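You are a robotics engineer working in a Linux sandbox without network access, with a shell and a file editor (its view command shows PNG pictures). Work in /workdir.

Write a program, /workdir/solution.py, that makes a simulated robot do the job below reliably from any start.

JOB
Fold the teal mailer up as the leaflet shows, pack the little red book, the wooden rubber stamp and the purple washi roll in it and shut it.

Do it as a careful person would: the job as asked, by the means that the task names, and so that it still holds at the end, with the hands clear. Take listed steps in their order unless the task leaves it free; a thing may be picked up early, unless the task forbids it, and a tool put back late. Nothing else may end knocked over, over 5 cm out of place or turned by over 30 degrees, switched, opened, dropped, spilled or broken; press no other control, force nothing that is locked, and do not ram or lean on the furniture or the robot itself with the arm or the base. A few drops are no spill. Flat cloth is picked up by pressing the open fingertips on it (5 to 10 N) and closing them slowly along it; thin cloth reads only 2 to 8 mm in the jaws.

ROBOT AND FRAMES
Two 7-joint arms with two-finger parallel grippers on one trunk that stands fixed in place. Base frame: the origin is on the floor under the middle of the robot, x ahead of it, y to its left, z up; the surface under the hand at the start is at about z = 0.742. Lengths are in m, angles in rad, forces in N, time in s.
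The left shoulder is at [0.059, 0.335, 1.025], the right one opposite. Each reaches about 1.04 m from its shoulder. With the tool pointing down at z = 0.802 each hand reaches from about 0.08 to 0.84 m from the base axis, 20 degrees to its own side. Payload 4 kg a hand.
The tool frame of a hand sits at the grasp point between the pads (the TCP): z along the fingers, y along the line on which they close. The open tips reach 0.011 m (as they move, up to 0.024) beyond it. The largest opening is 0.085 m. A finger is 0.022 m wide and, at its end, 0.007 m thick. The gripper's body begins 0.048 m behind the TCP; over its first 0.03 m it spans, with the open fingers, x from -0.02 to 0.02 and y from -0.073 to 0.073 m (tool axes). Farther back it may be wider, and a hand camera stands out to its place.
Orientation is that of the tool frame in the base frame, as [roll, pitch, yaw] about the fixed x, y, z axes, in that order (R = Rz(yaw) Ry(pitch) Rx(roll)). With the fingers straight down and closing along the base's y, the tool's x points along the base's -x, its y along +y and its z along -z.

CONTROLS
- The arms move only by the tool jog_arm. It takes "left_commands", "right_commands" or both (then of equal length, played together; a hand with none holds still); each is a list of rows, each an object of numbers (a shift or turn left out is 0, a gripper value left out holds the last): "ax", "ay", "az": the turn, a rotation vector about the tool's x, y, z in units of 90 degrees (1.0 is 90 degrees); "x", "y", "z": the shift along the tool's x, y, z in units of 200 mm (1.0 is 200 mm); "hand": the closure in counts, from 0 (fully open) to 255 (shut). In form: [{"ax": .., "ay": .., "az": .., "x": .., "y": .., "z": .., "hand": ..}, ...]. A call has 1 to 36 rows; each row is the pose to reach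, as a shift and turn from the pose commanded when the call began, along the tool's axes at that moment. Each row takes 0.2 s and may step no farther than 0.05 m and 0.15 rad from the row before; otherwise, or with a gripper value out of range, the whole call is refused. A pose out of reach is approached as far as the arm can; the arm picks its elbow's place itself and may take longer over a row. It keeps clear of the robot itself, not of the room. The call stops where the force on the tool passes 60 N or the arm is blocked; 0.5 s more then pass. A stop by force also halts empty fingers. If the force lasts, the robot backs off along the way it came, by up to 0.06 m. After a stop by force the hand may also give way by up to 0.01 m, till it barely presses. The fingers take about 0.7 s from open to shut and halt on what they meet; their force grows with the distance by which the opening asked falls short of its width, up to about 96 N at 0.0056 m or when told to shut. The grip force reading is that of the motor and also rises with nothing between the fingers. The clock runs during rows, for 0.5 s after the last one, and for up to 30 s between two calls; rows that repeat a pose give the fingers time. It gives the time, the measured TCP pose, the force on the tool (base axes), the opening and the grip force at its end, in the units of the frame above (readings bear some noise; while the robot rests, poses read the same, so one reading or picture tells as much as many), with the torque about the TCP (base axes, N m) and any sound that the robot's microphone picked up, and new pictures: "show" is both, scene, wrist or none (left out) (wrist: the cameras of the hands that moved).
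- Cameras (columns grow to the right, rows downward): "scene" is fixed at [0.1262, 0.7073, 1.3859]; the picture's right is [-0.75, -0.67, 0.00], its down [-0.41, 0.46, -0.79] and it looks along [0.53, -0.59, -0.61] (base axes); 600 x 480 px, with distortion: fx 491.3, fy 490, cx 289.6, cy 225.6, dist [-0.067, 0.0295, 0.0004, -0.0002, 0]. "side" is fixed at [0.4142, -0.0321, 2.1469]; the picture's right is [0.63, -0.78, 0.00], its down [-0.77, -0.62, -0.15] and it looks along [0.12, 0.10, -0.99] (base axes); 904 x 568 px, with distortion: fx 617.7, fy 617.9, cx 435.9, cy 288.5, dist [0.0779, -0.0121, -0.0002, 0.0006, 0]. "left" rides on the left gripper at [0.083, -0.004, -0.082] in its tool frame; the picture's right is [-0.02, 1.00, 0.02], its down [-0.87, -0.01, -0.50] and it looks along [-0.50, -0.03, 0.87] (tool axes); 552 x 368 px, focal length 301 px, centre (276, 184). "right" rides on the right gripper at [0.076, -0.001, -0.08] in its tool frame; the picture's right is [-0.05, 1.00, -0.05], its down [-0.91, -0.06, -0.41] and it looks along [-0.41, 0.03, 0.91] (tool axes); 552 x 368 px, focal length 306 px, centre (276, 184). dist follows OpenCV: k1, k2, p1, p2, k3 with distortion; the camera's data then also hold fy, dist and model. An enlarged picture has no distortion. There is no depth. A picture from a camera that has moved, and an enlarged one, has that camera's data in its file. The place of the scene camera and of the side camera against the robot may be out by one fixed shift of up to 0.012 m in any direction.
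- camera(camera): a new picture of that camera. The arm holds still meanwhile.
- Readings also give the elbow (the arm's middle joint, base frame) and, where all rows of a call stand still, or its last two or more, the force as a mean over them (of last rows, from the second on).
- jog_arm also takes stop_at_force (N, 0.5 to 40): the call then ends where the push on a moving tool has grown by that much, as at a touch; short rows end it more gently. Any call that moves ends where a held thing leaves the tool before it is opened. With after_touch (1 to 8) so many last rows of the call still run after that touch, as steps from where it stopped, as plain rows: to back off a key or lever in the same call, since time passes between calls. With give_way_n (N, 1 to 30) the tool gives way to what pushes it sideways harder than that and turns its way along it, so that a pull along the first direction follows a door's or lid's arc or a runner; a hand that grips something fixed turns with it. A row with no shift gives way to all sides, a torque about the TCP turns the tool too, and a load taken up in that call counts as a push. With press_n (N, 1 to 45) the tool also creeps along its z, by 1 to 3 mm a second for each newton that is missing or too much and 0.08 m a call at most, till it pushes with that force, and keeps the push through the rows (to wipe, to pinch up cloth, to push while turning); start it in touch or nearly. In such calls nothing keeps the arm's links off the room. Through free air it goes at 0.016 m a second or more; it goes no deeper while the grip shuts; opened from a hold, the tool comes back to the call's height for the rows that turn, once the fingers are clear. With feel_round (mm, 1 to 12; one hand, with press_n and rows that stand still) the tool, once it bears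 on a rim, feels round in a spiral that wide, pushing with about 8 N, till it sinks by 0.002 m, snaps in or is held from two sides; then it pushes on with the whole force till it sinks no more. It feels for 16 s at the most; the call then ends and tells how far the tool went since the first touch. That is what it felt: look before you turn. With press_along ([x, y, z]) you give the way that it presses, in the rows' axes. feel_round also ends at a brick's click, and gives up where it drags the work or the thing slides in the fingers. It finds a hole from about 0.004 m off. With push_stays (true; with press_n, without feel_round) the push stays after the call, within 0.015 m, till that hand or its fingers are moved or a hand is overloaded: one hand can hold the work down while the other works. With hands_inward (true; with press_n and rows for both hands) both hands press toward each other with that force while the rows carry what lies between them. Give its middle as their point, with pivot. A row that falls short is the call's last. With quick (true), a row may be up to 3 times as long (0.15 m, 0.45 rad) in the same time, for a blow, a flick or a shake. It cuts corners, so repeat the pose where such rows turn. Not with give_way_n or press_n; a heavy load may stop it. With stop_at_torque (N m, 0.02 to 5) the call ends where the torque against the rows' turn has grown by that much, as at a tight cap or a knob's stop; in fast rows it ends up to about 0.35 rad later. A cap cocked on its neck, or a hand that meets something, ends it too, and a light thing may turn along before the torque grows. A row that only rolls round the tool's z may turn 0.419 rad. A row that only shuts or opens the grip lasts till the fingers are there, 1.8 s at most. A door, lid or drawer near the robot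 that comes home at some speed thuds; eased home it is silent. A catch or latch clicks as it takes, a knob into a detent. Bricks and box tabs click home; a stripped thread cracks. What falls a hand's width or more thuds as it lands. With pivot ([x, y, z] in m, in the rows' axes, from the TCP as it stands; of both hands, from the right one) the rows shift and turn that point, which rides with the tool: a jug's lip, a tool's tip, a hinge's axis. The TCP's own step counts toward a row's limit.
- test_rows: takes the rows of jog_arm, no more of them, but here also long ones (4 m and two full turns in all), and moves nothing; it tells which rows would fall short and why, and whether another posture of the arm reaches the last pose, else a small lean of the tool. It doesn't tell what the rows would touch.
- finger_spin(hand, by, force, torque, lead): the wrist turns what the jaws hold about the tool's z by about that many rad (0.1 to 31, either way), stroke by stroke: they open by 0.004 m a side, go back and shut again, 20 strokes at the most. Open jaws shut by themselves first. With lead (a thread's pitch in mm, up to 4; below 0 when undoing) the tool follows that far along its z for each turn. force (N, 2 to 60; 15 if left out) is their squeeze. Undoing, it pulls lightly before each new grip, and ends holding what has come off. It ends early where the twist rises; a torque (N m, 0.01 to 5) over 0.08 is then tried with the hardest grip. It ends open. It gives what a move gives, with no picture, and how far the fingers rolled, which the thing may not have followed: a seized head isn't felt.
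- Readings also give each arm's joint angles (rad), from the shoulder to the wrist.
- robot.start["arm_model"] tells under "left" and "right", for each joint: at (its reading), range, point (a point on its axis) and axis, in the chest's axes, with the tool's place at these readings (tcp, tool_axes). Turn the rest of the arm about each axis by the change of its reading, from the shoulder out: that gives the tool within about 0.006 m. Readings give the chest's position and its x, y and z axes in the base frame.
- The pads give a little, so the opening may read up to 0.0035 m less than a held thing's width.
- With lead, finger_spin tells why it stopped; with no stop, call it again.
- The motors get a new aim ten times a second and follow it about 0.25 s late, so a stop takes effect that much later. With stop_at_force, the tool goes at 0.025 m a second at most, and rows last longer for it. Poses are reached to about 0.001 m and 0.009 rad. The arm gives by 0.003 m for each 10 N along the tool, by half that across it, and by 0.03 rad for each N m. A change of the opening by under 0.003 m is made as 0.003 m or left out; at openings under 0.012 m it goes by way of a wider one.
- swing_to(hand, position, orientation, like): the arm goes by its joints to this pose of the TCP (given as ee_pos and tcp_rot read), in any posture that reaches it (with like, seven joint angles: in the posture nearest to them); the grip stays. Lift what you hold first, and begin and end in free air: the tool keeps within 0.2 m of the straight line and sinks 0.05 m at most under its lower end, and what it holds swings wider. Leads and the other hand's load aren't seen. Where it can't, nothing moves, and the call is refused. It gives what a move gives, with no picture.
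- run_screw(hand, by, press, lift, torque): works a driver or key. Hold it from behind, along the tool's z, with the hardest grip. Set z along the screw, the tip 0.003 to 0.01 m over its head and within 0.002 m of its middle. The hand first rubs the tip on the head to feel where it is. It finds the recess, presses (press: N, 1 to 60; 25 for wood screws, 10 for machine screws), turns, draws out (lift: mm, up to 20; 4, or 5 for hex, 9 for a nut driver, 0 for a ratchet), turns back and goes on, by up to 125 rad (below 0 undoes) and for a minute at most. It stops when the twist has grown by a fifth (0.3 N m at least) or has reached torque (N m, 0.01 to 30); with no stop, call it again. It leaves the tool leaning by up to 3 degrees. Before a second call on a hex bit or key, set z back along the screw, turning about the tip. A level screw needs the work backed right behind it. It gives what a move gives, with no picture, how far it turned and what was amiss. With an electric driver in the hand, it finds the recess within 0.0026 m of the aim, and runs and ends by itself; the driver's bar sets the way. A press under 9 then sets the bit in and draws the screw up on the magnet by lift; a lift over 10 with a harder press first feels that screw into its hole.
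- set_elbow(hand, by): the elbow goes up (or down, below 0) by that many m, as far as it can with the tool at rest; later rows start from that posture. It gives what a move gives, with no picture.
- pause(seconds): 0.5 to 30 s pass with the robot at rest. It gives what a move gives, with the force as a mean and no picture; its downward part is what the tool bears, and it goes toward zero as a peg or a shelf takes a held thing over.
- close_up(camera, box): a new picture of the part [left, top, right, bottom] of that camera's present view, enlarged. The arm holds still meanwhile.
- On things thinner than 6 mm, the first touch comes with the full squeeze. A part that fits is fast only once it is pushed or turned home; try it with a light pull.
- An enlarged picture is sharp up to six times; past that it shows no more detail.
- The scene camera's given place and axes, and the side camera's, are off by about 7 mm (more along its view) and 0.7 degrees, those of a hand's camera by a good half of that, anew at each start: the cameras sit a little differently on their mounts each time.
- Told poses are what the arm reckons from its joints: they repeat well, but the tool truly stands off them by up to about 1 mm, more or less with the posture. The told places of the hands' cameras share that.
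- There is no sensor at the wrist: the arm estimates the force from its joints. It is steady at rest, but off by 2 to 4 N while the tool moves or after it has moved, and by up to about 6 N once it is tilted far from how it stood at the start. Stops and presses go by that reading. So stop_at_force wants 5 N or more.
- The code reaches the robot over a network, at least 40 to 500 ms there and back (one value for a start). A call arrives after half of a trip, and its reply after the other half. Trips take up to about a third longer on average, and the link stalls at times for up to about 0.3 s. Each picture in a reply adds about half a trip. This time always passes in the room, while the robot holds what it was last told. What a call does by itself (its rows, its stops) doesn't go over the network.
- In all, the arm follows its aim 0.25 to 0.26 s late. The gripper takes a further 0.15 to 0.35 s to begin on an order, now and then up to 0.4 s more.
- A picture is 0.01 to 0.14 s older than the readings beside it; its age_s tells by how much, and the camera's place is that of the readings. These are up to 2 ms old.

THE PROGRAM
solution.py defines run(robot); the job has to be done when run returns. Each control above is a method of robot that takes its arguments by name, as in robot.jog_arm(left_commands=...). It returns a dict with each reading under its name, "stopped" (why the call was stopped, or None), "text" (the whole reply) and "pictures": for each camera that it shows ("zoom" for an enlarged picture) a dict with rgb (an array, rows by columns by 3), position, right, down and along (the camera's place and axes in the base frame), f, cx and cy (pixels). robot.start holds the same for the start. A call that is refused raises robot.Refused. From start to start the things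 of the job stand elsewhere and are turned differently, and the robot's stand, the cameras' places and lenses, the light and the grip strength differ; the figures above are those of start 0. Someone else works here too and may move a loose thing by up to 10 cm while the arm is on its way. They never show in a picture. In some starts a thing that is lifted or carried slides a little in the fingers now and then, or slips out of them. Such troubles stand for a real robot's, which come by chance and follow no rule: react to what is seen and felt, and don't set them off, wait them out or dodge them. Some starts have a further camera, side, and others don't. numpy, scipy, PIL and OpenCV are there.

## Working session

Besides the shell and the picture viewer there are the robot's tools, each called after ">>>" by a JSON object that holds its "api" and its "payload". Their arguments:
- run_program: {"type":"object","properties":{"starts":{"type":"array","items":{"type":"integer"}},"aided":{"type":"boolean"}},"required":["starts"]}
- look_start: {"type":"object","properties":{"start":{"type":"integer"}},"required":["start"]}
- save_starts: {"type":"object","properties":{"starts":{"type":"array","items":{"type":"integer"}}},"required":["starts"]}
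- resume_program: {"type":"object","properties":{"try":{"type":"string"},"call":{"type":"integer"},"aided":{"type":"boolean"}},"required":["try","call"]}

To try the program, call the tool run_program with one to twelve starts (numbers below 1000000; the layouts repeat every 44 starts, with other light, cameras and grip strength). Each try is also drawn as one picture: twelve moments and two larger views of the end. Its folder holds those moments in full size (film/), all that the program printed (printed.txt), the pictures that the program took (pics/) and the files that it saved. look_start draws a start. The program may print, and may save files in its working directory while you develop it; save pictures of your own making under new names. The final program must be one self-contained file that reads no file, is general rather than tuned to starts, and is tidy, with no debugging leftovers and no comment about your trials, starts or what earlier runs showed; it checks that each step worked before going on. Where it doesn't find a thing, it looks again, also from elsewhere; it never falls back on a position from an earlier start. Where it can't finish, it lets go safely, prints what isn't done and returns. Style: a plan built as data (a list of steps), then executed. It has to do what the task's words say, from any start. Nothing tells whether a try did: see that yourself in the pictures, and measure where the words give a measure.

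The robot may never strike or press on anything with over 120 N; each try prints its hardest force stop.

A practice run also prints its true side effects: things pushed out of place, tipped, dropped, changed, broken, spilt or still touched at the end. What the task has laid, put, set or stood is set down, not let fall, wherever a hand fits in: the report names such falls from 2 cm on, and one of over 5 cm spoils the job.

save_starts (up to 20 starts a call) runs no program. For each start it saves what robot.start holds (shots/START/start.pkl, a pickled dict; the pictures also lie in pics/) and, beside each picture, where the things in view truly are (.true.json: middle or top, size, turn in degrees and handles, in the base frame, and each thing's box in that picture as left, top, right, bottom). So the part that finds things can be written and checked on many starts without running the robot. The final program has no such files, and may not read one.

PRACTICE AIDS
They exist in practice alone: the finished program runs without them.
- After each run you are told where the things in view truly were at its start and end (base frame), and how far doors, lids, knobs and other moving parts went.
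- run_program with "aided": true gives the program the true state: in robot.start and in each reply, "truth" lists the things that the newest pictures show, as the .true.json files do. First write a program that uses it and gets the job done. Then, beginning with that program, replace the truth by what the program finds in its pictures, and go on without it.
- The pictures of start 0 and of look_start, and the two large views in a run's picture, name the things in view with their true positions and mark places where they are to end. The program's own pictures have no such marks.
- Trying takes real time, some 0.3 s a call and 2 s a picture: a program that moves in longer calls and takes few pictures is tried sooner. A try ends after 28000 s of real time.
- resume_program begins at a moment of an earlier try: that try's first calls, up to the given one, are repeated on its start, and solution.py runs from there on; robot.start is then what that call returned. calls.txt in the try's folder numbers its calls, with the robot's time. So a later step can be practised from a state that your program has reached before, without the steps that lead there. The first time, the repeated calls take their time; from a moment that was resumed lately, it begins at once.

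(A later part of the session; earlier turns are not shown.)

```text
truly, parts that move: teal mailer left back ear turns from 90 (shut) to 0 (open) degrees: 0 at the start, -78.8 to 164.2 on the way, 89.5 at the end; teal mailer left wall top turns from 90 (shut) to 0 (open) degrees: 0 at the start, 0 to 99 on the way, 86 at the end; teal mailer left outer wall turns from 90 (shut) to 0 (open) degrees: -0 at the start, -0 to 90.4 on the way, 89.6 at the end; teal mailer left inner wall turns from 90 (shut) to 0 (open) degrees: 0 at the start, 0 to 108.7 on the way, 93.4 at the end; teal mailer left lid wing turns from 90 (shut) to 0 (open) degrees: 0 at the start, 0 to 157.8 on the way, 91.7 at the end; teal mailer back wall turns from 90 (shut) to 0 (open) degrees: -0 at the start, -0 to 163.2 on the way, 90.8 at the end; teal mailer left front ear turns from 90 (shut) to 0 (open) degrees: -0 at the start, -78.9 to 172 on the way, 89.5 at the end; teal mailer lid turns from 90 (shut) to 0 (open) degrees: -0 at the start, -26.5 to 91.5 on the way, 91.5 at the end
The mailer is folded, packed and shut.

start 93: the program ran to its end; ended at 813 s after 408 calls; force stops 0; side effects: none; picture: runs/046_start93/film.png
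truly, at the start (base frame, m): teal mailer middle [0.394, 0.298, 0.747], turned -110.0 degrees; little red book middle [0.528, -0.17, 0.759], turned 85.0 degrees; teal mailer inside top [0.398, 0.297, 0.748], turned -110.0 degrees; wooden rubber stamp middle [0.442, -0.129, 0.76], turned 106.0 degrees; purple washi roll middle [0.344, -0.139, 0.759], turned 135.0 degrees; teal mailer left back ear middle [0.524, 0.38, 0.747], turned to 0.0 degrees (shut 90.0, open 0.0); teal mailer left lid wing middle [0.611, 0.34, 0.747], turned to 0.0 degrees (shut 90.0, open 0.0); teal mailer back wall middle [0.484, 0.265, 0.747], turned to -0.0 degrees (shut 90.0, open 0.0); teal mailer left outer wall middle [0.44, 0.425, 0.747], turned to -0.0 degrees (shut 90.0, open 0.0); teal mailer lid middle [0.572, 0.233, 0.747], turned to -0.0 degrees (shut 90.0, open 0.0); teal mailer left wall top middle [0.454, 0.462, 0.747], turned to 0.0 degrees (shut 90.0, open 0.0); order board middle [0.445, -0.152, 0.752], turned -93.0 degrees; teal mailer left inner wall middle [0.467, 0.499, 0.747], turned to 0.0 degrees (shut 90.0, open 0.0); teal mailer left front ear middle [0.347, 0.444, 0.747], turned to -0.0 degrees (shut 90.0, open 0.0); teal mailer tuck flap middle [0.657, 0.202, 0.747], turned to -0.0 degrees (shut 90.0, open 0.0); teal mailer right back ear middle [0.441, 0.152, 0.747], turned to 0.0 degrees (shut 90.0, open 0.0)
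truly, at the end (base frame, m): teal mailer middle [0.503, 0.204, 0.747], turned -90.0 degrees; little red book middle [0.504, 0.246, 0.756], turned 0.0 degrees; teal mailer inside top [0.507, 0.204, 0.748], turned -90.0 degrees; wooden rubber stamp middle [0.48, 0.179, 0.757], turned 90.0 degrees; purple washi roll middle [0.531, 0.174, 0.756], turned 158.0 degrees; teal mailer left wall top middle [0.502, 0.3, 0.82], turned to 89.1 degrees (shut 90.0, open 0.0); teal mailer right wall top middle [0.503, 0.109, 0.82], turned to 92.4 degrees (shut 90.0, open 0.0); teal mailer left lid wing middle [0.504, 0.29, 0.79], turned to 92.8 degrees (shut 90.0, open 0.0); teal mailer lid middle [0.503, 0.204, 0.818], turned to 91.5 degrees (shut 90.0, open 0.0); teal mailer right back ear middle [0.535, 0.109, 0.782], turned to 89.5 degrees (shut 90.0, open 0.0); teal mailer left front ear middle [0.47, 0.299, 0.782], turned to 89.5 degrees (shut 90.0, open 0.0); teal mailer left inner wall middle [0.502, 0.296, 0.784], turned to 90.3 degrees (shut 90.0, open 0.0); teal mailer left outer wall middle [0.502, 0.303, 0.784], turned to 89.6 degrees (shut 90.0, open 0.0); teal mailer right outer wall middle [0.504, 0.106, 0.784], turned to 89.6 degrees (shut 90.0, open 0.0); teal mailer right lid wing middle [0.505, 0.119, 0.79], turned to 94.4 degrees (shut 90.0, open 0.0); teal mailer right inner wall middle [0.503, 0.113, 0.784], turned to 87.1 degrees (shut 90.0, open 0.0)
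truly, parts that move: teal mailer left back ear turns from 90 (shut) to 0 (open) degrees: 0 at the start, -78.8 to 164.6 on the way, 89.5 at the end; teal mailer left lid wing turns from 90 (shut) to 0 (open) degrees: 0 at the start, 0 to 162.3 on the way, 92.8 at the end; teal mailer back wall turns from 90 (shut) to 0 (open) degrees: -0 at the start, -0 to 163.1 on the way, 90.8 at the end; teal mailer left outer wall turns from 90 (shut) to 0 (open) degrees: -0 at the start, -0 to 90.4 on the way, 89.6 at the end; teal mailer lid turns from 90 (shut) to 0 (open) degrees: -0 at the start, -26.4 to 91.5 on the way, 91.5 at the end; teal mailer left wall top turns from 90 (shut) to 0 (open) degrees: 0 at the start, 0 to 99 on the way, 89.1 at the end; teal mailer left inner wall turns from 90 (shut) to 0 (open) degrees: 0 at the start, 0 to 99 on the way, 90.3 at the end; teal mailer left front ear turns from 90 (shut) to 0 (open) degrees: -0 at the start, -78.5 to 171.9 on the way, 89.5 at the end
The mailer is folded, packed and shut.

start 94: the program ran to its end; ended at 755 s after 384 calls; force stops 0; side effects: none; picture: runs/046_start94/film.png
truly, at the start (base frame, m): teal mailer middle [0.488, 0.225, 0.735], turned -90.0 degrees; little red book middle [0.645, -0.223, 0.747], turned 87.0 degrees; teal mailer inside top [0.492, 0.225, 0.736], turned -90.0 degrees; wooden rubber stamp middle [0.557, -0.21, 0.748], turned 165.0 degrees; purple washi roll middle [0.483, -0.219, 0.748], turned -2.0 degrees; order board middle [0.553, -0.229, 0.74], turned -94.0 degrees; teal mailer back wall middle [0.583, 0.225, 0.735], turned to -0.0 degrees (shut 90.0, open 0.0); teal mailer front wall middle [0.392, 0.226, 0.735], turned to -0.0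 degrees (shut 90.0, open 0.0); teal mailer right outer wall middle [0.487, 0.09, 0.735], turned to -0.0 degrees (shut 90.0, open 0.0); teal mailer left outer wall middle [0.489, 0.36, 0.735], turned to -0.0 degrees (shut 90.0, open 0.0); teal mailer right back ear middle [0.581, 0.103, 0.735], turned to -0.0 degrees (shut 90.0, open 0.0); teal mailer left back ear middle [0.583, 0.346, 0.735], turned to 0.0 degrees (shut 90.0, open 0.0); teal mailer right front ear middle [0.393, 0.105, 0.735], turned to -0.0 degrees (shut 90.0, open 0.0); teal mailer left front ear middle [0.394, 0.347, 0.735], turned to -0.0 degrees (shut 90.0, open 0.0); teal mailer right wall top middle [0.486, 0.05, 0.735], turned to 0.0 degrees (shut 90.0, open 0.0); teal mailer left wall top middle [0.489, 0.4, 0.735], turned to 0.0 degrees (shut 90.0, open 0.0)
truly, at the end (base frame, m): teal mailer middle [0.501, 0.2, 0.735], turned -88.0 degrees; little red book middle [0.504, 0.248, 0.744], turned 0.0 degrees; wooden rubber stamp middle [0.477, 0.171, 0.745], turned -88.0 degrees; purple washi roll middle [0.526, 0.171, 0.745], turned 30.0 degrees; teal mailer left wall top middle [0.497, 0.295, 0.808], turned to 89.0 degrees (shut 90.0, open 0.0); teal mailer right wall top middle [0.505, 0.104, 0.808], turned to 86.0 degrees (shut 90.0, open 0.0); teal mailer left lid wing middle [0.499, 0.285, 0.778], turned to 93.8 degrees (shut 90.0, open 0.0); teal mailer lid middle [0.501, 0.2, 0.805], turned to 91.5 degrees (shut 90.0, open 0.0); teal mailer left front ear middle [0.464, 0.293, 0.77], turned to 89.5 degrees (shut 90.0, open 0.0); teal mailer left inner wall middle [0.497, 0.291, 0.772], turned to 90.4 degrees (shut 90.0, open 0.0); teal mailer left outer wall middle [0.497, 0.298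, 0.772], turned to 89.6 degrees (shut 90.0, open 0.0); teal mailer right outer wall middle [0.505, 0.101, 0.772], turned to 89.6 degrees (shut 90.0, open 0.0); teal mailer right lid wing middle [0.506, 0.114, 0.778], turned to 93.7 degrees (shut 90.0, open 0.0); teal mailer right inner wall middle [0.505, 0.108, 0.772], turned to 93.4 degrees (shut 90.0, open 0.0); teal mailer left back ear middle [0.529, 0.296, 0.77], turned to 89.5 degrees (shut 90.0, open 0.0); teal mailer front wall middle [0.442, 0.197, 0.771], turned to 89.4 degrees (shut 90.0, open 0.0)
truly, parts that move: teal mailer back wall turns from 90 (shut) to 0 (open) degrees: -0 at the start, -0 to 163 on the way, 90.8 at the end; teal mailer front wall turns from 90 (shut) to 0 (open) degrees: -0 at the start, -0 to 161.5 on the way, 89.4 at the end; teal mailer right outer wall turns from 90 (shut) to 0 (open) degrees: -0 at the start, -0 to 90.4 on the way, 89.6 at the end; teal mailer left outer wall turns from 90 (shut) to 0 (open) degrees: -0 at the start, -0 to 90.4 on the way, 89.6 at the end; teal mailer right back ear turns from 90 (shut) to 0 (open) degrees: -0 at the start, -78.8 to 162.1 on the way, 89.5 at the end; teal mailer left back ear turns from 90 (shut) to 0 (open) degrees: 0 at the start, -78.8 to 165.8 on the way, 89.5 at the end; teal mailer right front ear turns from 90 (shut) to 0 (open) degrees: -0 at the start, -78.8 to 171.8 on the way, 89.5 at the end; teal mailer left front ear turns from 90 (shut) to 0 (open) degrees: -0 at the start, -78.8 to 171.8 on the way, 89.5 at the end
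The mailer is folded, packed and shut.

start 96: the program ran to its end; ended at 692 s after 393 calls; force stops 0; side effects: none; picture: runs/046_start96/film.png
truly, at the start (base frame, m): teal mailer middle [0.394, 0.217, 0.737], turned -81.0 degrees; little red book middle [0.635, -0.159, 0.749], turned -172.0 degrees; teal mailer inside top [0.398, 0.217, 0.739], turned -81.0 degrees; wooden rubber stamp middle [0.552, -0.196, 0.75], turned -78.0 degrees; purple washi roll middle [0.479, -0.192, 0.749], turned -158.0 degrees; teal mailer back wall middle [0.488, 0.232, 0.737], turned to -0.0 degrees (shut 90.0, open 0.0); teal mailer lid middle [0.581, 0.247, 0.737], turned to -0.0 degrees (shut 90.0, open 0.0); teal mailer left back ear middle [0.468, 0.351, 0.737], turned to 0.0 degrees (shut 90.0, open 0.0); teal mailer left lid wing middle [0.563, 0.36, 0.737], turned to 0.0 degrees (shut 90.0, open 0.0); teal mailer right back ear middle [0.506, 0.112, 0.737], turned to 0.0 degrees (shut 90.0, open 0.0); teal mailer left outer wall middle [0.373, 0.35, 0.737], turned to -0.0 degrees (shut 90.0, open 0.0); teal mailer right lid wing middle [0.599, 0.134, 0.737], turned to 0.0 degrees (shut 90.0, open 0.0); teal mailer right outer wall middle [0.415, 0.083, 0.737], turned to -0.0 degrees (shut 90.0, open 0.0); teal mailer left wall top middle [0.366, 0.389, 0.737], turned to 0.0 degrees (shut 90.0, open 0.0); teal mailer tuck flap middle [0.67, 0.261, 0.737], turned to -0.0 degrees (shut 90.0, open 0.0); teal mailer front wall middle [0.3, 0.202, 0.737], turned to -0.0 degrees (shut 90.0, open 0.0)
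truly, at the end (base frame, m): teal mailer middle [0.497, 0.196, 0.737], turned -91.0 degrees; little red book middle [0.504, 0.24, 0.747], turned -2.0 degrees; teal mailer inside top [0.501, 0.196, 0.739], turned -91.0 degrees; wooden rubber stamp middle [0.473, 0.169, 0.747], turned -91.0 degrees; purple washi roll middle [0.524, 0.165, 0.747], turned -130.0 degrees; teal mailer left wall top middle [0.499, 0.291, 0.811], turned to 88.9 degrees (shut 90.0, open 0.0); teal mailer right wall top middle [0.495, 0.101, 0.811], turned to 87.9 degrees (shut 90.0, open 0.0); teal mailer left lid wing middle [0.5, 0.28, 0.781], turned to 95.2 degrees (shut 90.0, open 0.0); teal mailer lid middle [0.497, 0.196, 0.808], turned to 91.5 degrees (shut 90.0, open 0.0); teal mailer left front ear middle [0.466, 0.292, 0.773], turned to 89.5 degrees (shut 90.0, open 0.0); teal mailer right back ear middle [0.527, 0.1, 0.772], turned to 89.5 degrees (shut 90.0, open 0.0); teal mailer left inner wall middle [0.499, 0.287, 0.775], turned to 90.5 degrees (shut 90.0, open 0.0); teal mailer left outer wall middle [0.499, 0.294, 0.774], turned to 89.6 degrees (shut 90.0, open 0.0); teal mailer right outer wall middle [0.495, 0.097, 0.774], turned to 89.6 degrees (shut 90.0, open 0.0); teal mailer right lid wing middle [0.497, 0.109, 0.781], turned to 90.7 degrees (shut 90.0, open 0.0); teal mailer left back ear middle [0.531, 0.29, 0.772], turned to 89.5 degrees (shut 90.0, open 0.0)
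truly, parts that move: teal mailer back wall turns from 90 (shut) to 0 (open) degrees: -0 at the start, -0 to 162.9 on the way, 90.8 at the end; teal mailer lid turns from 90 (shut) to 0 (open) degrees: -0 at the start, -26 to 91.5 on the way, 91.5 at the end; teal mailer left back ear turns from 90 (shut) to 0 (open) degrees: 0 at the start, -78.8 to 166 on the way, 89.5 at the end; teal mailer left lid wing turns from 90 (shut) to 0 (open) degrees: 0 at the start, 0 to 162.8 on the way, 95.2 at the end; teal mailer right back ear turns from 90 (shut) to 0 (open) degrees: 0 at the start, -78.8 to 162 on the way, 89.5 at the end; teal mailer left outer wall turns from 90 (shut) to 0 (open) degrees: -0 at the start, -0.2 to 90.4 on the way, 89.6 at the end; teal mailer right lid wing turns from 90 (shut) to 0 (open) degrees: 0 at the start, 0 to 160.4 on the way, 90.7 at the end; teal mailer right outer wall turns from 90 (shut) to 0 (open) degrees: -0 at the start, -0 to 90.4 on the way, 89.6 at the end
The mailer is folded, packed and shut.

start 97: the program ran to its end; ended at 654 s after 395 calls; force stops 0; side effects: none; picture: runs/046_start97/film.png
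truly, at the start (base frame, m): teal mailer middle [0.42, 0.274, 0.744], turned -61.0 degrees; little red book middle [0.546, -0.142, 0.756], turned -148.0 degrees; teal mailer inside top [0.423, 0.276, 0.745], turned -61.0 degrees; wooden rubber stamp middle [0.436, -0.144, 0.757], turned 117.0 degrees; purple washi roll middle [0.368, -0.183, 0.756], turned -52.0 degrees; teal mailer right back ear middle [0.561, 0.213, 0.744], turned to 0.0 degrees (shut 90.0, open 0.0); teal mailer right outer wall middle [0.485, 0.156, 0.744], turned to -0.0 degrees (shut 90.0, open 0.0); teal mailer back wall middle [0.504, 0.32, 0.744], turned to -0.0 degrees (shut 90.0, open 0.0); teal mailer right wall top middle [0.504, 0.121, 0.744], turned to 0.0 degrees (shut 90.0, open 0.0); teal mailer right front ear middle [0.396, 0.122, 0.744], turned to -0.0 degrees (shut 90.0, open 0.0); order board middle [0.457, -0.151, 0.749], turned -85.0 degrees; teal mailer right inner wall middle [0.523, 0.086, 0.744], turned to 0.0 degrees (shut 90.0, open 0.0); teal mailer right lid wing middle [0.641, 0.265, 0.744], turned to 0.0 degrees (shut 90.0, open 0.0); teal mailer front wall middle [0.337, 0.228, 0.744], turned to 0.0 degrees (shut 90.0, open 0.0); teal mailer lid middle [0.586, 0.365, 0.744], turned to -0.0 degrees (shut 90.0, open 0.0); teal mailer left back ear middle [0.444, 0.426, 0.744], turned to 0.0 degrees (shut 90.0, open 0.0)
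truly, at the end (base frame, m): teal mailer middle [0.506, 0.198, 0.744], turned -90.0 degrees; little red book middle [0.509, 0.246, 0.753], turned -2.0 degrees; teal mailer inside top [0.51, 0.198, 0.745], turned -90.0 degrees; wooden rubber stamp middle [0.482, 0.17, 0.754], turned -89.0 degrees; purple washi roll middle [0.536, 0.167, 0.753], turned -21.0 degrees; teal mailer left wall top middle [0.506, 0.293, 0.817], turned to 87.6 degrees (shut 90.0, open 0.0); teal mailer right wall top middle [0.507, 0.103, 0.817], turned to 87.2 degrees (shut 90.0, open 0.0); teal mailer left lid wing middle [0.508, 0.284, 0.787], turned to 92.1 degrees (shut 90.0, open 0.0); teal mailer right back ear middle [0.538, 0.103, 0.779], turned to 89.5 degrees (shut 90.0, open 0.0); teal mailer lid middle [0.507, 0.198, 0.815], turned to 91.5 degrees (shut 90.0, open 0.0); teal mailer left front ear middle [0.473, 0.293, 0.779], turned to 89.5 degrees (shut 90.0, open 0.0); teal mailer left inner wall middle [0.506, 0.289, 0.781], turned to 91.8 degrees (shut 90.0, open 0.0); teal mailer left outer wall middle [0.506, 0.296, 0.781], turned to 89.6 degrees (shut 90.0, open 0.0); teal mailer right outer wall middle [0.507, 0.099, 0.781], turned to 89.6 degrees (shut 90.0, open 0.0); teal mailer right lid wing middle [0.508, 0.112, 0.787], turned to 93.1 degrees (shut 90.0, open 0.0); teal mailer right inner wall middle [0.506, 0.106, 0.781], turned to 92.2 degrees (shut 90.0, open 0.0)
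truly, parts that move: teal mailer right back ear turns from 90 (shut) to 0 (open) degrees: 0 at the start, -78.8 to 163.6 on the way, 89.5 at the end; teal mailer right outer wall turns from 90 (shut) to 0 (open) degrees: -0 at the start, -0 to 90.4 on the way, 89.6 at the end; teal mailer back wall turns from 90 (shut) to 0 (open) degrees: -0 at the start, -0 to 163.1 on the way, 90.8 at the end; teal mailer right wall top turns from 90 (shut) to 0 (open) degrees: 0 at the start, -0.2 to 99.2 on the way, 87.2 at the end; teal mailer right front ear turns from 90 (shut) to 0 (open) degrees: -0 at the start, -78.6 to 172 on the way, 89.5 at the end; teal mailer right inner wall turns from 90 (shut) to 0 (open) degrees: 0 at the start, 0 to 108.5 on the way, 92.2 at the end; teal mailer right lid wing turns from 90 (shut) to 0 (open) degrees: 0 at the start, 0 to 162.3 on the way, 93.1 at the end; teal mailer front wall turns from 90 (shut) to 0 (open) degrees: 0 at the start, 0 to 161.4 on the way, 89.4 at the end
The mailer is folded, packed and shut.

start 98: the program ran to its end; ended at 699 s after 384 calls; force stops 0; side effects: none; picture: runs/046_start98/film.png
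truly, at the start (base frame, m): teal mailer middle [0.549, 0.338, 0.745], turned -120.0 degrees; little red book middle [0.617, -0.069, 0.757], turned 22.0 degrees; teal mailer inside top [0.553, 0.336, 0.747], turned -120.0 degrees; wooden rubber stamp middle [0.54, -0.074, 0.758], turned -66.0 degrees; purple washi roll middle [0.43, -0.046, 0.758], turned -7.0 degrees; teal mailer front wall middle [0.467, 0.385, 0.745], turned to 0.0 degrees (shut 90.0, open 0.0); teal mailer left front ear middle [0.528, 0.49, 0.745], turned to -0.0 degrees (shut 90.0, open 0.0); teal mailer left outer wall middle [0.617, 0.455, 0.745], turned to -0.0 degrees (shut 90.0, open 0.0); teal mailer back wall middle [0.632, 0.29, 0.745], turned to -0.0 degrees (shut 90.0, open 0.0); teal mailer left wall top middle [0.636, 0.489, 0.745], turned to 0.0 degrees (shut 90.0, open 0.0); teal mailer right front ear middle [0.407, 0.279, 0.745], turned to -0.0 degrees (shut 90.0, open 0.0); teal mailer left back ear middle [0.691, 0.396, 0.745], turned to 0.0 degrees (shut 90.0, open 0.0); teal mailer right outer wall middle [0.482, 0.221, 0.745], turned to -0.0 degrees (shut 90.0, open 0.0); teal mailer right back ear middle [0.571, 0.186, 0.745], turned to 0.0 degrees (shut 90.0, open 0.0); teal mailer left inner wall middle [0.656, 0.523, 0.745], turned to 0.0 degrees (shut 90.0, open 0.0); teal mailer right wall top middle [0.462, 0.186, 0.745], turned to 0.0 degrees (shut 90.0, open 0.0)
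truly, at the end (base frame, m): teal mailer middle [0.498, 0.232, 0.745], turned -91.0 degrees; little red book middle [0.505, 0.284, 0.754], turned 177.0 degrees; teal mailer inside top [0.502, 0.232, 0.747], turned -91.0 degrees; wooden rubber stamp middle [0.476, 0.206, 0.755], turned 89.0 degrees; purple washi roll middle [0.523, 0.202, 0.755], turned 21.0 degrees; teal mailer left wall top middle [0.499, 0.327, 0.819], turned to 87.1 degrees (shut 90.0, open 0.0); teal mailer right wall top middle [0.497, 0.137, 0.818], turned to 88.2 degrees (shut 90.0, open 0.0); teal mailer left lid wing middle [0.501, 0.317, 0.789], turned to 94.3 degrees (shut 90.0, open 0.0); teal mailer right back ear middle [0.529, 0.137, 0.78], turned to 89.5 degrees (shut 90.0, open 0.0); teal mailer lid middle [0.499, 0.232, 0.816], turned to 91.5 degrees (shut 90.0, open 0.0); teal mailer left front ear middle [0.467, 0.328, 0.781], turned to 89.5 degrees (shut 90.0, open 0.0); teal mailer left inner wall middle [0.499, 0.323, 0.783], turned to 92.3 degrees (shut 90.0, open 0.0); teal mailer left outer wall middle [0.5, 0.331, 0.782], turned to 89.6 degrees (shut 90.0, open 0.0); teal mailer right outer wall middle [0.497, 0.134, 0.782], turned to 89.6 degrees (shut 90.0, open 0.0); teal mailer right lid wing middle [0.499, 0.146, 0.789], turned to 92.5 degrees (shut 90.0, open 0.0); teal mailer right inner wall middle [0.497, 0.141, 0.783], turned to 91.3 degrees (shut 90.0, open 0.0)
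truly, parts that move: teal mailer front wall turns from 90 (shut) to 0 (open) degrees: 0 at the start, 0 to 161.6 on the way, 89.4 at the end; teal mailer left front ear turns from 90 (shut) to 0 (open) degrees: -0 at the start, -78.9 to 171.9 on the way, 89.5 at the end; teal mailer left outer wall turns from 90 (shut) to 0 (open) degrees: -0 at the start, -0 to 90.3 on the way, 89.6 at the end; teal mailer back wall turns from 90 (shut) to 0 (open) degrees: -0 at the start, -0 to 163.1 on the way, 90.8 at the end; teal mailer left wall top turns from 90 (shut) to 0 (open) degrees: 0 at the start, 0 to 99.1 on the way, 87.1 at the end; teal mailer right front ear turns from 90 (shut) to 0 (open) degrees: -0 at the start, -78.9 to 171.9 on the way, 89.5 at the end; teal mailer left back ear turns from 90 (shut) to 0 (open) degrees: 0 at the start, -78.8 to 161.6 on the way, 89.5 at the end; teal mailer right outer wall turns from 90 (shut) to 0 (open) degrees: -0 at the start, -0 to 90.4 on the way, 89.6 at the end
The mailer is folded, packed and shut.

start 99: the program ran to its end; ended at 730 s after 438 calls; force stops 0; side effects: none; picture: runs/046_start99/film.png
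truly, at the start (base frame, m): teal mailer middle [0.436, 0.256, 0.737], turned -58.0 degrees; little red book middle [0.542, -0.22, 0.749], turned -13.0 degrees; teal mailer inside top [0.44, 0.258, 0.738], turned -58.0 degrees; wooden rubber stamp middle [0.461, -0.191, 0.75], turned -37.0 degrees; purple washi roll middle [0.369, -0.2, 0.749], turned -20.0 degrees; teal mailer back wall middle [0.517, 0.306, 0.737], turned to -0.0 degrees (shut 90.0, open 0.0); teal mailer lid middle [0.597, 0.356, 0.737], turned to -0.0 degrees (shut 90.0, open 0.0); order board middle [0.452, -0.217, 0.742], turned -88.0 degrees; teal mailer left back ear middle [0.452, 0.408, 0.737], turned to 0.0 degrees (shut 90.0, open 0.0); teal mailer left lid wing middle [0.537, 0.453, 0.737], turned to 0.0 degrees (shut 90.0, open 0.0); teal mailer right back ear middle [0.58, 0.202, 0.737], turned to 0.0 degrees (shut 90.0, open 0.0); teal mailer right lid wing middle [0.657, 0.259, 0.737], turned to 0.0 degrees (shut 90.0, open 0.0); teal mailer tuck flap middle [0.674, 0.403, 0.737], turned to -0.0 degrees (shut 90.0, open 0.0); teal mailer left outer wall middle [0.365, 0.37, 0.737], turned to -0.0 degrees (shut 90.0, open 0.0); teal mailer right outer wall middle [0.508, 0.141, 0.737], turned to -0.0 degrees (shut 90.0, open 0.0); teal mailer left wall top middle [0.344, 0.404, 0.737], turned to 0.0 degrees (shut 90.0, open 0.0)
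truly, at the end (base frame, m): teal mailer middle [0.495, 0.196, 0.737], turned -88.0 degrees; little red book middle [0.492, 0.247, 0.746], turned 179.0 degrees; teal mailer inside top [0.499, 0.197, 0.738], turned -88.0 degrees; wooden rubber stamp middle [0.47, 0.171, 0.747], turned 91.0 degrees; purple washi roll middle [0.52, 0.17, 0.746], turned 17.0 degrees; teal mailer left wall top middle [0.492, 0.292, 0.81], turned to 90.0 degrees (shut 90.0, open 0.0); teal mailer right wall top middle [0.498, 0.101, 0.81], turned to 88.7 degrees (shut 90.0, open 0.0); teal mailer left lid wing middle [0.494, 0.282, 0.781], turned to 92.9 degrees (shut 90.0, open 0.0); teal mailer lid middle [0.496, 0.196, 0.808], turned to 90.4 degrees (shut 90.0, open 0.0); teal mailer left front ear middle [0.46, 0.291, 0.772], turned to 89.5 degrees (shut 90.0, open 0.0); teal mailer right back ear middle [0.53, 0.102, 0.771], turned to 89.5 degrees (shut 90.0, open 0.0); teal mailer left inner wall middle [0.493, 0.288, 0.774], turned to 89.5 degrees (shut 90.0, open 0.0); teal mailer left outer wall middle [0.492, 0.295, 0.773], turned to 89.6 degrees (shut 90.0, open 0.0); teal mailer left back ear middle [0.524, 0.292, 0.771], turned to 89.5 degrees (shut 90.0, open 0.0); teal mailer right outer wall middle [0.498, 0.098, 0.773], turned to 89.6 degrees (shut 90.0, open 0.0); teal mailer right lid wing middle [0.499, 0.111, 0.781], turned to 94.1 degrees (shut 90.0, open 0.0)
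truly, parts that move: teal mailer back wall turns from 90 (shut) to 0 (open) degrees: -0 at the start, -0 to 162 on the way, 90.8 at the end; teal mailer lid turns from 90 (shut) to 0 (open) degrees: -0 at the start, -24.3 to 91.5 on the way, 90.4 at the end; teal mailer left back ear turns from 90 (shut) to 0 (open) degrees: 0 at the start, -75.7 to 163.8 on the way, 89.5 at the end; teal mailer left lid wing turns from 90 (shut) to 0 (open) degrees: 0 at the start, -0.4 to 159.1 on the way, 92.9 at the end; teal mailer right back ear turns from 90 (shut) to 0 (open) degrees: 0 at the start, -75.7 to 162.7 on the way, 89.5 at the end; teal mailer right lid wing turns from 90 (shut) to 0 (open) degrees: 0 at the start, 0 to 161.1 on the way, 94.1 at the end; teal mailer tuck flap turns from 90 (shut) to 0 (open) degrees: -0 at the start, -0 to 122.5 on the way, 88.1 at the end; teal mailer left outer wall turns from 90 (shut) to 0 (open) degrees: -0 at the start, -0 to 90.4 on the way, 89.6 at the end
The mailer is folded, packed and shut.

start 100: the program ran to its end; ended at 709 s after 376 calls; force stops 0; side effects: none; picture: runs/046_start100/film.png
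truly, at the start (base frame, m): teal mailer middle [0.499, 0.275, 0.742], turned -54.0 degrees; little red book middle [0.536, -0.2, 0.754], turned -96.0 degrees; teal mailer inside top [0.502, 0.277, 0.743], turned -54.0 degrees; wooden rubber stamp middle [0.47, -0.193, 0.755], turned 90.0 degrees; purple washi roll middle [0.409, -0.179, 0.754], turned -54.0 degrees; teal mailer front wall middle [0.422, 0.219, 0.742], turned to 0.0 degrees (shut 90.0, open 0.0); order board middle [0.48, -0.196, 0.747], turned -97.0 degrees; teal mailer right outer wall middle [0.579, 0.166, 0.742], turned to -0.0 degrees (shut 90.0, open 0.0); teal mailer right front ear middle [0.495, 0.121, 0.742], turned to -0.0 degrees (shut 90.0, open 0.0); teal mailer back wall middle [0.576, 0.332, 0.742], turned to -0.0 degrees (shut 90.0, open 0.0); teal mailer left front ear middle [0.351, 0.317, 0.742], turned to -0.0 degrees (shut 90.0, open 0.0); teal mailer right wall top middle [0.602, 0.134, 0.742], turned to 0.0 degrees (shut 90.0, open 0.0); teal mailer left outer wall middle [0.419, 0.384, 0.742], turned to -0.0 degrees (shut 90.0, open 0.0); teal mailer right back ear middle [0.646, 0.233, 0.742], turned to 0.0 degrees (shut 90.0, open 0.0); teal mailer left back ear middle [0.503, 0.428, 0.742], turned to 0.0 degrees (shut 90.0, open 0.0); teal mailer right inner wall middle [0.625, 0.102, 0.742], turned to 0.0 degrees (shut 90.0, open 0.0)
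truly, at the end (base frame, m): teal mailer middle [0.501, 0.201, 0.742], turned -91.0 degrees; little red book middle [0.505, 0.246, 0.751], turned 177.0 degrees; teal mailer inside top [0.505, 0.201, 0.743], turned -91.0 degrees; wooden rubber stamp middle [0.478, 0.174, 0.752], turned 89.0 degrees; purple washi roll middle [0.528, 0.171, 0.751], turned -24.0 degrees; teal mailer left wall top middle [0.502, 0.296, 0.815], turned to 88.1 degrees (shut 90.0, open 0.0); teal mailer right wall top middle [0.5, 0.106, 0.815], turned to 87.6 degrees (shut 90.0, open 0.0); teal mailer left lid wing middle [0.503, 0.287, 0.785], turned to 93.2 degrees (shut 90.0, open 0.0); teal mailer lid middle [0.501, 0.201, 0.813], turned to 91.5 degrees (shut 90.0, open 0.0); teal mailer left front ear middle [0.469, 0.296, 0.777], turned to 89.5 degrees (shut 90.0, open 0.0); teal mailer right back ear middle [0.532, 0.106, 0.777], turned to 89.5 degrees (shut 90.0, open 0.0); teal mailer left inner wall middle [0.502, 0.292, 0.779], turned to 91.4 degrees (shut 90.0, open 0.0); teal mailer left outer wall middle [0.502, 0.3, 0.779], turned to 89.6 degrees (shut 90.0, open 0.0); teal mailer right outer wall middle [0.5, 0.103, 0.779], turned to 89.6 degrees (shut 90.0, open 0.0); teal mailer right lid wing middle [0.502, 0.116, 0.785], turned to 93.4 degrees (shut 90.0, open 0.0); teal mailer left back ear middle [0.534, 0.296, 0.777], turned to 89.5 degrees (shut 90.0, open 0.0)
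truly, parts that move: teal mailer front wall turns from 90 (shut) to 0 (open) degrees: 0 at the start, 0 to 161.7 on the way, 89.4 at the end; teal mailer right outer wall turns from 90 (shut) to 0 (open) degrees: -0 at the start, -0 to 90.4 on the way, 89.6 at the end; teal mailer right front ear turns from 90 (shut) to 0 (open) degrees: -0 at the start, -78.9 to 170.9 on the way, 89.5 at the end; teal mailer back wall turns from 90 (shut) to 0 (open) degrees: -0 at the start, -0 to 163.2 on the way, 90.8 at the end; teal mailer left front ear turns from 90 (shut) to 0 (open) degrees: -0 at the start, -78.9 to 171.9 on the way, 89.5 at the end; teal mailer right wall top turns from 90 (shut) to 0 (open) degrees: 0 at the start, -0.4 to 99 on the way, 87.6 at the end; teal mailer left outer wall turns from 90 (shut) to 0 (open) degrees: -0 at the start, -0 to 90.3 on the way, 89.6 at the end; teal mailer right back ear turns from 90 (shut) to 0 (open) degrees: 0 at the start, -78.8 to 164.1 on the way, 89.5 at the end
The mailer is folded, packed and shut.

start 109: the program ran to its end; ended at 677 s after 400 calls; force stops 0; side effects: none; picture: runs/046_start109/film.png
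truly, at the start (base frame, m): teal mailer middle [0.491, 0.26, 0.745], turned -85.0 degrees; little red book middle [0.644, -0.165, 0.757], turned 71.0 degrees; teal mailer inside top [0.495, 0.26, 0.747], turned -85.0 degrees; wooden rubber stamp middle [0.546, -0.128, 0.758], turned 175.0 degrees; purple washi roll middle [0.48, -0.137, 0.757], turned 7.0 degrees; order board middle [0.558, -0.153, 0.75], turned -88.0 degrees; teal mailer front wall middle [0.397, 0.251, 0.745], turned to 0.0 degrees (shut 90.0, open 0.0); teal mailer left outer wall middle [0.479, 0.394, 0.745], turned to -0.0 degrees (shut 90.0, open 0.0); teal mailer back wall middle [0.587, 0.269, 0.745], turned to -0.0 degrees (shut 90.0, open 0.0); teal mailer left front ear middle [0.387, 0.372, 0.745], turned to -0.0 degrees (shut 90.0, open 0.0); teal mailer right outer wall middle [0.504, 0.125, 0.745], turned to -0.0 degrees (shut 90.0, open 0.0); teal mailer left back ear middle [0.574, 0.389, 0.745], turned to 0.0 degrees (shut 90.0, open 0.0); teal mailer right front ear middle [0.409, 0.13, 0.745], turned to -0.0 degrees (shut 90.0, open 0.0); teal mailer left wall top middle [0.475, 0.434, 0.745], turned to 0.0 degrees (shut 90.0, open 0.0); folded red t-shirt middle [0.719, -0.339, 0.774]; teal mailer right inner wall middle [0.511, 0.046, 0.745], turned to 0.0 degrees (shut 90.0, open 0.0)
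truly, at the end (base frame, m): teal mailer middle [0.502, 0.205, 0.745], turned -91.0 degrees; little red book middle [0.507, 0.248, 0.755], turned -1.0 degrees; teal mailer inside top [0.506, 0.205, 0.747], turned -91.0 degrees; wooden rubber stamp middle [0.479, 0.176, 0.755], turned -91.0 degrees; purple washi roll middle [0.529, 0.173, 0.754], turned 35.0 degrees; teal mailer left wall top middle [0.503, 0.3, 0.818], turned to 87.7 degrees (shut 90.0, open 0.0); teal mailer right wall top middle [0.502, 0.11, 0.818], turned to 86.6 degrees (shut 90.0, open 0.0); teal mailer left lid wing middle [0.505, 0.291, 0.789], turned to 92.1 degrees (shut 90.0, open 0.0); teal mailer lid middle [0.503, 0.205, 0.816], turned to 91.5 degrees (shut 90.0, open 0.0); teal mailer right back ear middle [0.534, 0.109, 0.78], turned to 89.5 degrees (shut 90.0, open 0.0); teal mailer left front ear middle [0.47, 0.3, 0.781], turned to 89.5 degrees (shut 90.0, open 0.0); teal mailer left inner wall middle [0.503, 0.296, 0.783], turned to 91.8 degrees (shut 90.0, open 0.0); teal mailer left outer wall middle [0.503, 0.303, 0.782], turned to 89.6 degrees (shut 90.0, open 0.0); teal mailer right outer wall middle [0.502, 0.106, 0.782], turned to 89.6 degrees (shut 90.0, open 0.0); teal mailer right lid wing middle [0.504, 0.119, 0.789], turned to 93.4 degrees (shut 90.0, open 0.0); teal mailer right inner wall middle [0.502, 0.113, 0.783], turned to 92.8 degrees (shut 90.0, open 0.0)
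truly, parts that move: teal mailer front wall turns from 90 (shut) to 0 (open) degrees: 0 at the start, 0 to 161.3 on the way, 89.4 at the end; teal mailer left outer wall turns from 90 (shut) to 0 (open) degrees: -0 at the start, -0 to 90.4 on the way, 89.6 at the end; teal mailer back wall turns from 90 (shut) to 0 (open) degrees: -0 at the start, -0 to 163 on the way, 90.8 at the end; teal mailer left front ear turns from 90 (shut) to 0 (open) degrees: -0 at the start, -78.1 to 171.9 on the way, 89.5 at the end; teal mailer right outer wall turns from 90 (shut) to 0 (open) degrees: -0 at the start, -0 to 90.3 on the way, 89.6 at the end; teal mailer left back ear turns from 90 (shut) to 0 (open) degrees: 0 at the start, -78.8 to 167.3 on the way, 89.5 at the end; teal mailer right front ear turns from 90 (shut) to 0 (open) degrees: -0 at the start, -78.1 to 172 on the way, 89.5 at the end; teal mailer left wall top turns from 90 (shut) to 0 (open) degrees: 0 at the start, 0 to 99.2 on the way, 87.7 at the end
The mailer is folded, packed and shut.

start 112: the program ran to its end; ended at 683 s after 384 calls; force stops 0; side effects: none; picture: runs/046_start112/film.png
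truly, at the start (base frame, m): teal mailer middle [0.406, 0.229, 0.734], turned -57.0 degrees; little red book middle [0.526, -0.213, 0.748], turned 92.0 degrees; teal mailer inside top [0.41, 0.231, 0.736], turned -57.0 degrees; wooden rubber stamp middle [0.453, -0.24, 0.748], turned 51.0 degrees; purple washi roll middle [0.38, -0.222, 0.747], turned 140.0 degrees; teal mailer right back ear middle [0.551, 0.177, 0.734], turned to 0.0 degrees (shut 90.0, open 0.0); teal mailer right outer wall middle [0.479, 0.115, 0.734], turned to -0.0 degrees (shut 90.0, open 0.0); order board middle [0.449, -0.225, 0.74], turned -88.0 degrees; teal mailer right wall top middle [0.5, 0.082, 0.734], turned to 0.0 degrees (shut 90.0, open 0.0); teal mailer back wall middle [0.487, 0.281, 0.734], turned to -0.0 degrees (shut 90.0, open 0.0); teal mailer right lid wing middle [0.627, 0.234, 0.734], turned to 0.0 degrees (shut 90.0, open 0.0); teal mailer right inner wall middle [0.521, 0.049, 0.734], turned to 0.0 degrees (shut 90.0, open 0.0); teal mailer right front ear middle [0.392, 0.076, 0.734], turned to -0.0 degrees (shut 90.0, open 0.0); teal mailer lid middle [0.566, 0.331, 0.734], turned to -0.0 degrees (shut 90.0, open 0.0); folded red t-shirt middle [0.583, -0.413, 0.762]; teal mailer front wall middle [0.326, 0.178, 0.734], turned to 0.0 degrees (shut 90.0, open 0.0)
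truly, at the end (base frame, m): teal mailer middle [0.505, 0.199, 0.734], turned -90.0 degrees; little red book middle [0.506, 0.248, 0.744], turned -1.0 degrees; teal mailer inside top [0.509, 0.199, 0.736], turned -90.0 degrees; wooden rubber stamp middle [0.482, 0.172, 0.744], turned 90.0 degrees; purple washi roll middle [0.532, 0.17, 0.743], turned 169.0 degrees; teal mailer left wall top middle [0.505, 0.294, 0.807], turned to 87.9 degrees (shut 90.0, open 0.0); teal mailer right wall top middle [0.505, 0.104, 0.807], turned to 87.0 degrees (shut 90.0, open 0.0); teal mailer left lid wing middle [0.506, 0.284, 0.778], turned to 94.2 degrees (shut 90.0, open 0.0); teal mailer lid middle [0.505, 0.199, 0.805], turned to 91.5 degrees (shut 90.0, open 0.0); teal mailer left front ear middle [0.472, 0.294, 0.77], turned to 89.5 degrees (shut 90.0, open 0.0); teal mailer right back ear middle [0.537, 0.104, 0.769], turned to 89.5 degrees (shut 90.0, open 0.0); teal mailer left inner wall middle [0.505, 0.291, 0.772], turned to 91.5 degrees (shut 90.0, open 0.0); teal mailer left outer wall middle [0.505, 0.298, 0.771], turned to 89.6 degrees (shut 90.0, open 0.0); teal mailer right outer wall middle [0.505, 0.101, 0.771], turned to 89.6 degrees (shut 90.0, open 0.0); teal mailer right lid wing middle [0.507, 0.114, 0.778], turned to 93.6 degrees (shut 90.0, open 0.0); teal mailer left back ear middle [0.537, 0.294, 0.769], turned to 89.5 degrees (shut 90.0, open 0.0)
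truly, parts that move: teal mailer right back ear turns from 90 (shut) to 0 (open) degrees: 0 at the start, -78.8 to 163.4 on the way, 89.5 at the end; teal mailer right outer wall turns from 90 (shut) to 0 (open) degrees: -0 at the start, -0 to 90.4 on the way, 89.6 at the end; teal mailer right wall top turns from 90 (shut) to 0 (open) degrees: 0 at the start, -0.4 to 99.3 on the way, 87 at the end; teal mailer back wall turns from 90 (shut) to 0 (open) degrees: -0 at the start, -0 to 163.2 on the way, 90.8 at the end; teal mailer right lid wing turns from 90 (shut) to 0 (open) degrees: 0 at the start, 0 to 159.9 on the way, 93.6 at the end; teal mailer right inner wall turns from 90 (shut) to 0 (open) degrees: 0 at the start, 0 to 108.4 on the way, 92.4 at the end; teal mailer right front ear turns from 90 (shut) to 0 (open) degrees: -0 at the start, -78.9 to 172 on the way, 89.5 at the end; teal mailer lid turns from 90 (shut) to 0 (open) degrees: -0 at the start, -26.6 to 91.5 on the way, 91.5 at the end
The mailer is folded, packed and shut.
```

```bash
cd /workdir && ls runs/046_start88 runs/046_start88/film && tail -22 runs/046_start88/calls.txt | cut -c1-260; cat dev/harness.py | head -120
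```

```text
runs/046_start88:
calls.txt
film
film.png
pics
printed.txt
solution.py

runs/046_start88/film:
00_0s.png
01_27s.png
02_65s.png
03_90s.png
04_122s.png
05_159s.png
06_234s.png
07_294s.png
08_382s.png
09_482s.png
10_664s.png
11_777s.png
433 743.9 s camera
434 744.2 s camera
435 745.8 s jog_arm
436 749.1 s jog_arm
437 749.3 s close_up
438 749.6 s camera
439 749.9 s camera
440 755.4 s jog_arm
441 755.6 s close_up
442 755.9 s camera
443 756.1 s camera
444 761.3 s jog_arm
445 763.5 s jog_arm
446 763.7 s close_up
447 764.0 s camera
448 764.3 s camera
449 766.8 s jog_arm
450 771.7 s jog_arm
451 775.7 s jog_arm
452 775.9 s close_up
453 776.2 s camera
454 776.5 s camera

# ================= dev harness
from scipy.optimize import least_squares
import pickle, base64, inspect, traceback, time
np.set_printoptions(precision=1, suppress=True, linewidth=200)
LOG = None; SHOWN={}
def log(*a):
    if LOG: print(*a, file=LOG, flush=True)
    else: print(*a)
def short(n): return ''.join(w[0] for w in n.split()) if ' ' in n else n
TRUE = {'front':'front wall','back':'back wall','lid':'lid','flap':'tuck flap'}
for s_ in SIDE:
    TRUE.update({s_+' front ear':s_+' front ear',s_+' back ear':s_+' back ear',s_+' outer':s_+' outer wall',s_+' top':s_+' wall top',s_+' inner':s_+' inner wall',s_+' wing':s_+' lid wing'})
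def fmt(v,p=1): return '('+' '.join(f'{x:.{p}f}' for x in v)+')'
class Spy:
    def __init__(s, robot, calls=0):
        s.robot=robot; s.calls=calls; s.start=robot.start; s.Refused=robot.Refused; s.job=None; s.T={}; s.note(robot.start)
    def note(s,r):
        for t in r.get('truth') or []: s.T[t['name'].replace('teal mailer ','')]=t
    def __getattr__(s,name):
        def call(**kw):
            r=getattr(s.robot,name)(**kw); s.calls+=1
            if name not in ('camera','close_up'): s.T={}
            s.note(r)
            if 'left_ee_pos' in r and s.job:
                H=s.job.hands; old=H.reading; H.reading=r; out=[]
                who=[f for f in inspect.stack(0)[1:6] if f.function not in ('go','go_together','call','send','swing')][0]
                for h in SIDE:
                    if h+'_commands' in kw or kw.get('hand')==h:
                        e=''
                        if h+'_commands' in kw:
                            c=kw[h+'_commands'][-1]; a=H.aim[h]; p=a.tcp+a.rotation@np.array([c['x'],c['y'],c['z']])*200
                            e=' e'+fmt((H.read_pose(h).tcp-p)@s.job.mailer.axes)
                        out.append(f"{h[0].upper()}{fmt(H.tips(h))}{e} F{fmt(H.force(h),0)} w{H.width(h):.1f}"+(f" g{r[h+'_gripper_force']:.0f}" if r[h+'_gripper_force']>2 and H.width(h)>.5 else '')+(' T'+fmt(np.array(r[h+'_wrist_torque'])@s.job.mailer.axes) if np.linalg.norm(r[h+'_wrist_torque'])>.9 else '')+(' J'+fmt(r[h+'_joint angles']) if r['stopped'] or 'approached as' in r['text'] else ''))
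                    elif np.linalg.norm(H.force(h))>7: out.append(f"{h[0]}F{fmt(H.force(h),0)}")
                H.reading=old
                log(f"{s.calls} {r['clock']:.0f}s {who.function}",*out)
                for l in r['text'].split('\n'):
                    if not l.startswith(('clock','left_','right_','chest')) and 'joints allow' not in l: log('   !',l[:200].split('; the commanded')[0])
            elif 'heard' in r['text']: log('   ! (in picture)',[l for l in r['text'].split('\n') if 'heard' in l])
            return r
        return call
def true_pose(T,m):
    ref={'back wall':(59,0),'front wall':(-59,0),'left outer wall':(0,98.2),'right outer wall':(0,-98.2)}
    pairs=[(v,np.array(T[n]['pivot'][:2])*1000) for n,v in ref.items() if n in T]
    if 'teal mailer' not in T: return None
    c=np.array(T['teal mailer']['centre'][:2])*1000; y=T['teal mailer']['yaw']+90; pairs.append(((0,0),c))
    def res(p): return np.r_[np.concatenate([p[:2]+turn(Z,p[2])[:2,:2]@v-w for v,w in pairs]),wrap(p[2]-y)]
    return least_squares(res,[*c,wrap(y)]).x
NAMES={'book':'little red book','stamp':'wooden rubber stamp','roll':'purple washi roll'}
def pack_view(v): return {**v.__dict__,'rgb':cv2.imencode('.jpg',v.rgb.round().astype(np.uint8),[cv2.IMWRITE_JPEG_QUALITY,98,cv2.IMWRITE_JPEG_SAMPLING_FACTOR,cv2.IMWRITE_JPEG_SAMPLING_FACTOR_444])[1]}
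JOB=[]; _follow=Tracker.follow; _find=find_thing; _place=Tracker.search_place
def truth_of(job):
    T=job.robot.T; p=true_pose(T,job.mailer)
    if p is None: return None
    m=job.mailer.bent(**{n:T[t]['now'] for n,t in TRUE.items() if t in T}); m.origin=np.array([*p[:2],job.true_z]); m.yaw=p[2]; return m
def follow(K,views,worked):
    if not JOB: return _follow(K,views,worked)
    job=JOB[0]; R=job.robot; m=job.mailer; t=truth_of(job); T=R.T; b=m.bent(); t0=time.process_time()
    pickle.dump(dict(state=K.state(),cov=K.covariance,views=[pack_view(v) for v in views],worked=worked,truth=t and t.__dict__),open(f'look_{R.calls:03d}.pkl','wb'))
    share=_follow(K,views,worked); o=[f"{R.calls}   LOOK moved{fmt([*b.from_base(m.origin)[:2],m.yaw-b.yaw],0)} {share:.2f}"]
    if t:
        e=[*t.from_base(m.origin)[:2],m.yaw-t.yaw]
        if np.abs(e).max()>1.2: o.append('ERR'+fmt(e))
        if abs(m.origin[2]-SHOWN.get('z',0))>.4: SHOWN['z']=m.origin[2]; o.append(f'zerr{m.origin[2]-t.origin[2]:.1f}')
        if T['teal mailer']['tilt']>1: o.append(f"tilt {T['teal mailer']['tilt']}")
    for n in TRUE:
        e=m.bend[n]-t.bend[n] if t else 0
        if abs(m.bend[n]-SHOWN.get(n,0))>3 or abs(e-SHOWN.get(n+'e',0))>4: SHOWN.update({n:m.bend[n],n+'e':e}); o.append(f"{short(n)}={m.bend[n]:.0f}"+(f'[{t.bend[n]:.0f}]' if abs(e)>2.5 else ''))
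    for k,n in NAMES.items():
        if t and n in T:
            c=t.from_base(np.array(T[n]['centre'])*1000)
            if abs(c[1])<100 and np.linalg.norm(c-SHOWN.get(k,0))>3: SHOWN[k]=c; o.append(k+fmt([*c,wrap(T[n]['yaw']-t.yaw,180)],0))
    if time.process_time()-t0>3: o.append(f'cpu{time.process_time()-t0:.0f}')
    log(*o); return share
def search_place(K,views): log('   LOST'); _place(K,views)
Tracker.follow=follow; Tracker.search_place=search_place
def find_thing(view,look,face,foot,reach):
    f=_find(view,look,face,foot,reach)
    if JOB:
        job=JOB[0]; R=job.robot; k=[k for k in LOOKS if LOOKS[k] is look][0]; t=R.T.get(NAMES[k])
        pickle.dump(dict(view=pack_view(view),name=k,foot=foot,reach=reach,truth=t),open(f'find_{R.calls:03d}_{k}.pkl','wb'))
        if not f: log(f"{R.calls}   FIND {k} NONE",t and fmt([*job.mailer.from_base(np.array(t['centre'])*1000),t['tilt']],0)); return f
        log(f"{R.calls}   FIND {k} {f.match:.2f} {fmt([*job.mailer.from_base(f.top),wrap(f.yaw-job.mailer.yaw,180)],0)} w{f.width:.1f}",*(['ERR'+fmt([*(f.top-np.array([*t['centre'][:2],t['foot_top_z'][1]])*1000)@job.mailer.axes,wrap(f.yaw-t['yaw']+90*(k=='stamp'),180)*(k!='roll'),f.width-t['size'][k!='stamp']*1000],0),f"tilt{t['tilt']}"*(t['tilt']>1)] if t else []))
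    return f
_ff=follow_face
def follow_face(a,b,thing):
    r=_ff(a,b,thing); job=JOB[0]; name=[k for k in job.things if job.things[k] is thing][0]; t=job.robot.T.get(NAMES[name])
    pickle.dump(dict(grip=pack_view(a),view=pack_view(b),thing=tuple(thing)),open(f'seat_{job.robot.calls:03d}_{name}.pkl','wb'))
    log(f'   SEAT {r[0]:.2f} scale - {r[1]}',t and fmt(job.mailer.from_base(np.array(t['centre'])*1000)-job.hands.tips('right'))+f" tilt {t['tilt']}"); return r
_fuller=box_is_fuller
def box_is_fuller(job):
    r=_fuller(job); log(f'   COVERED {job.covered:.0f} {r}'); return r
class DryJob(Job):
    def look(job,*a,**k): return 1
    def stands(job,*a,**k): return True
DRY_SKIP=('find_mailer','square_up','find_things')
def dump_state(job):
    H=job.hands; K=job.eyes.tracker
    return dict(calls=job.robot.calls,mailer=job.mailer.__dict__,aim={h:tuple(p) for h,p in H.aim.items()},reading={k:v for k,v in H.reading.items() if k not in('pictures','truth')},
        errors=K.errors,cov=K.covariance,first={c:{**v.__dict__,'rgb':None} for c,v in job.eyes.first.items()},things={k:tuple(t) for k,t in job.things.items()},
        extra={k:v for k,v in job.__dict__.items() if k not in ('robot','mailer','hands','eyes','things')})
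def run(robot):
    global LOG
    LOG=open('log.txt','w'); st=pickle.loads(base64.b64decode(DEV_STATE)) if DEV_STATE else None
    spy=Spy(robot,st['calls'] if st else 0)
    spy.start={**st['reading'],'pictures':{}} if st else {**robot.start,'pictures':{c:p for c,p in robot.start['pictures'].items() if c!='side' or DEV_SIDE}}
    job=Job(spy); spy.job=job; JOB.append(job)
    if st:
        job.mailer.__dict__.update(st['mailer']); job.hands.aim={h:Pose(*p) for h,p in st['aim'].items()}; job.__dict__.update(st['extra']); job.things={k:Thing(*t) for k,t in st['things'].items()}
        job.eyes.tracker.errors=st['errors']; job.eyes.tracker.covariance=st['cov']
        for c,d in st['first'].items(): job.eyes.first[c]=v=View.__new__(View); v.__dict__.update(d)
    elif 'teal mailer' in spy.T: T=spy.T; job.true_z=(sum(T['teal mailer']['foot_top_z'])+T['teal mailer']['centre'][2])/3*1000-1.5
    try:
        for i in range(DEV_FIRST,len(PLAN)+1):
            pickle.dump(dump_state(job),open(f'state_{i:02d}.pkl','wb'))
            if i>DEV_LAST or i==len(PLAN): break
            log(f'== {i} {PLAN[i].what}'); PLAN[i].action(job,*PLAN[i].arguments)
    except Exception as e: log(traceback.format_exc()[-(200 if isinstance(e,Failed) else 900):]); print('EXC',i,e)
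```

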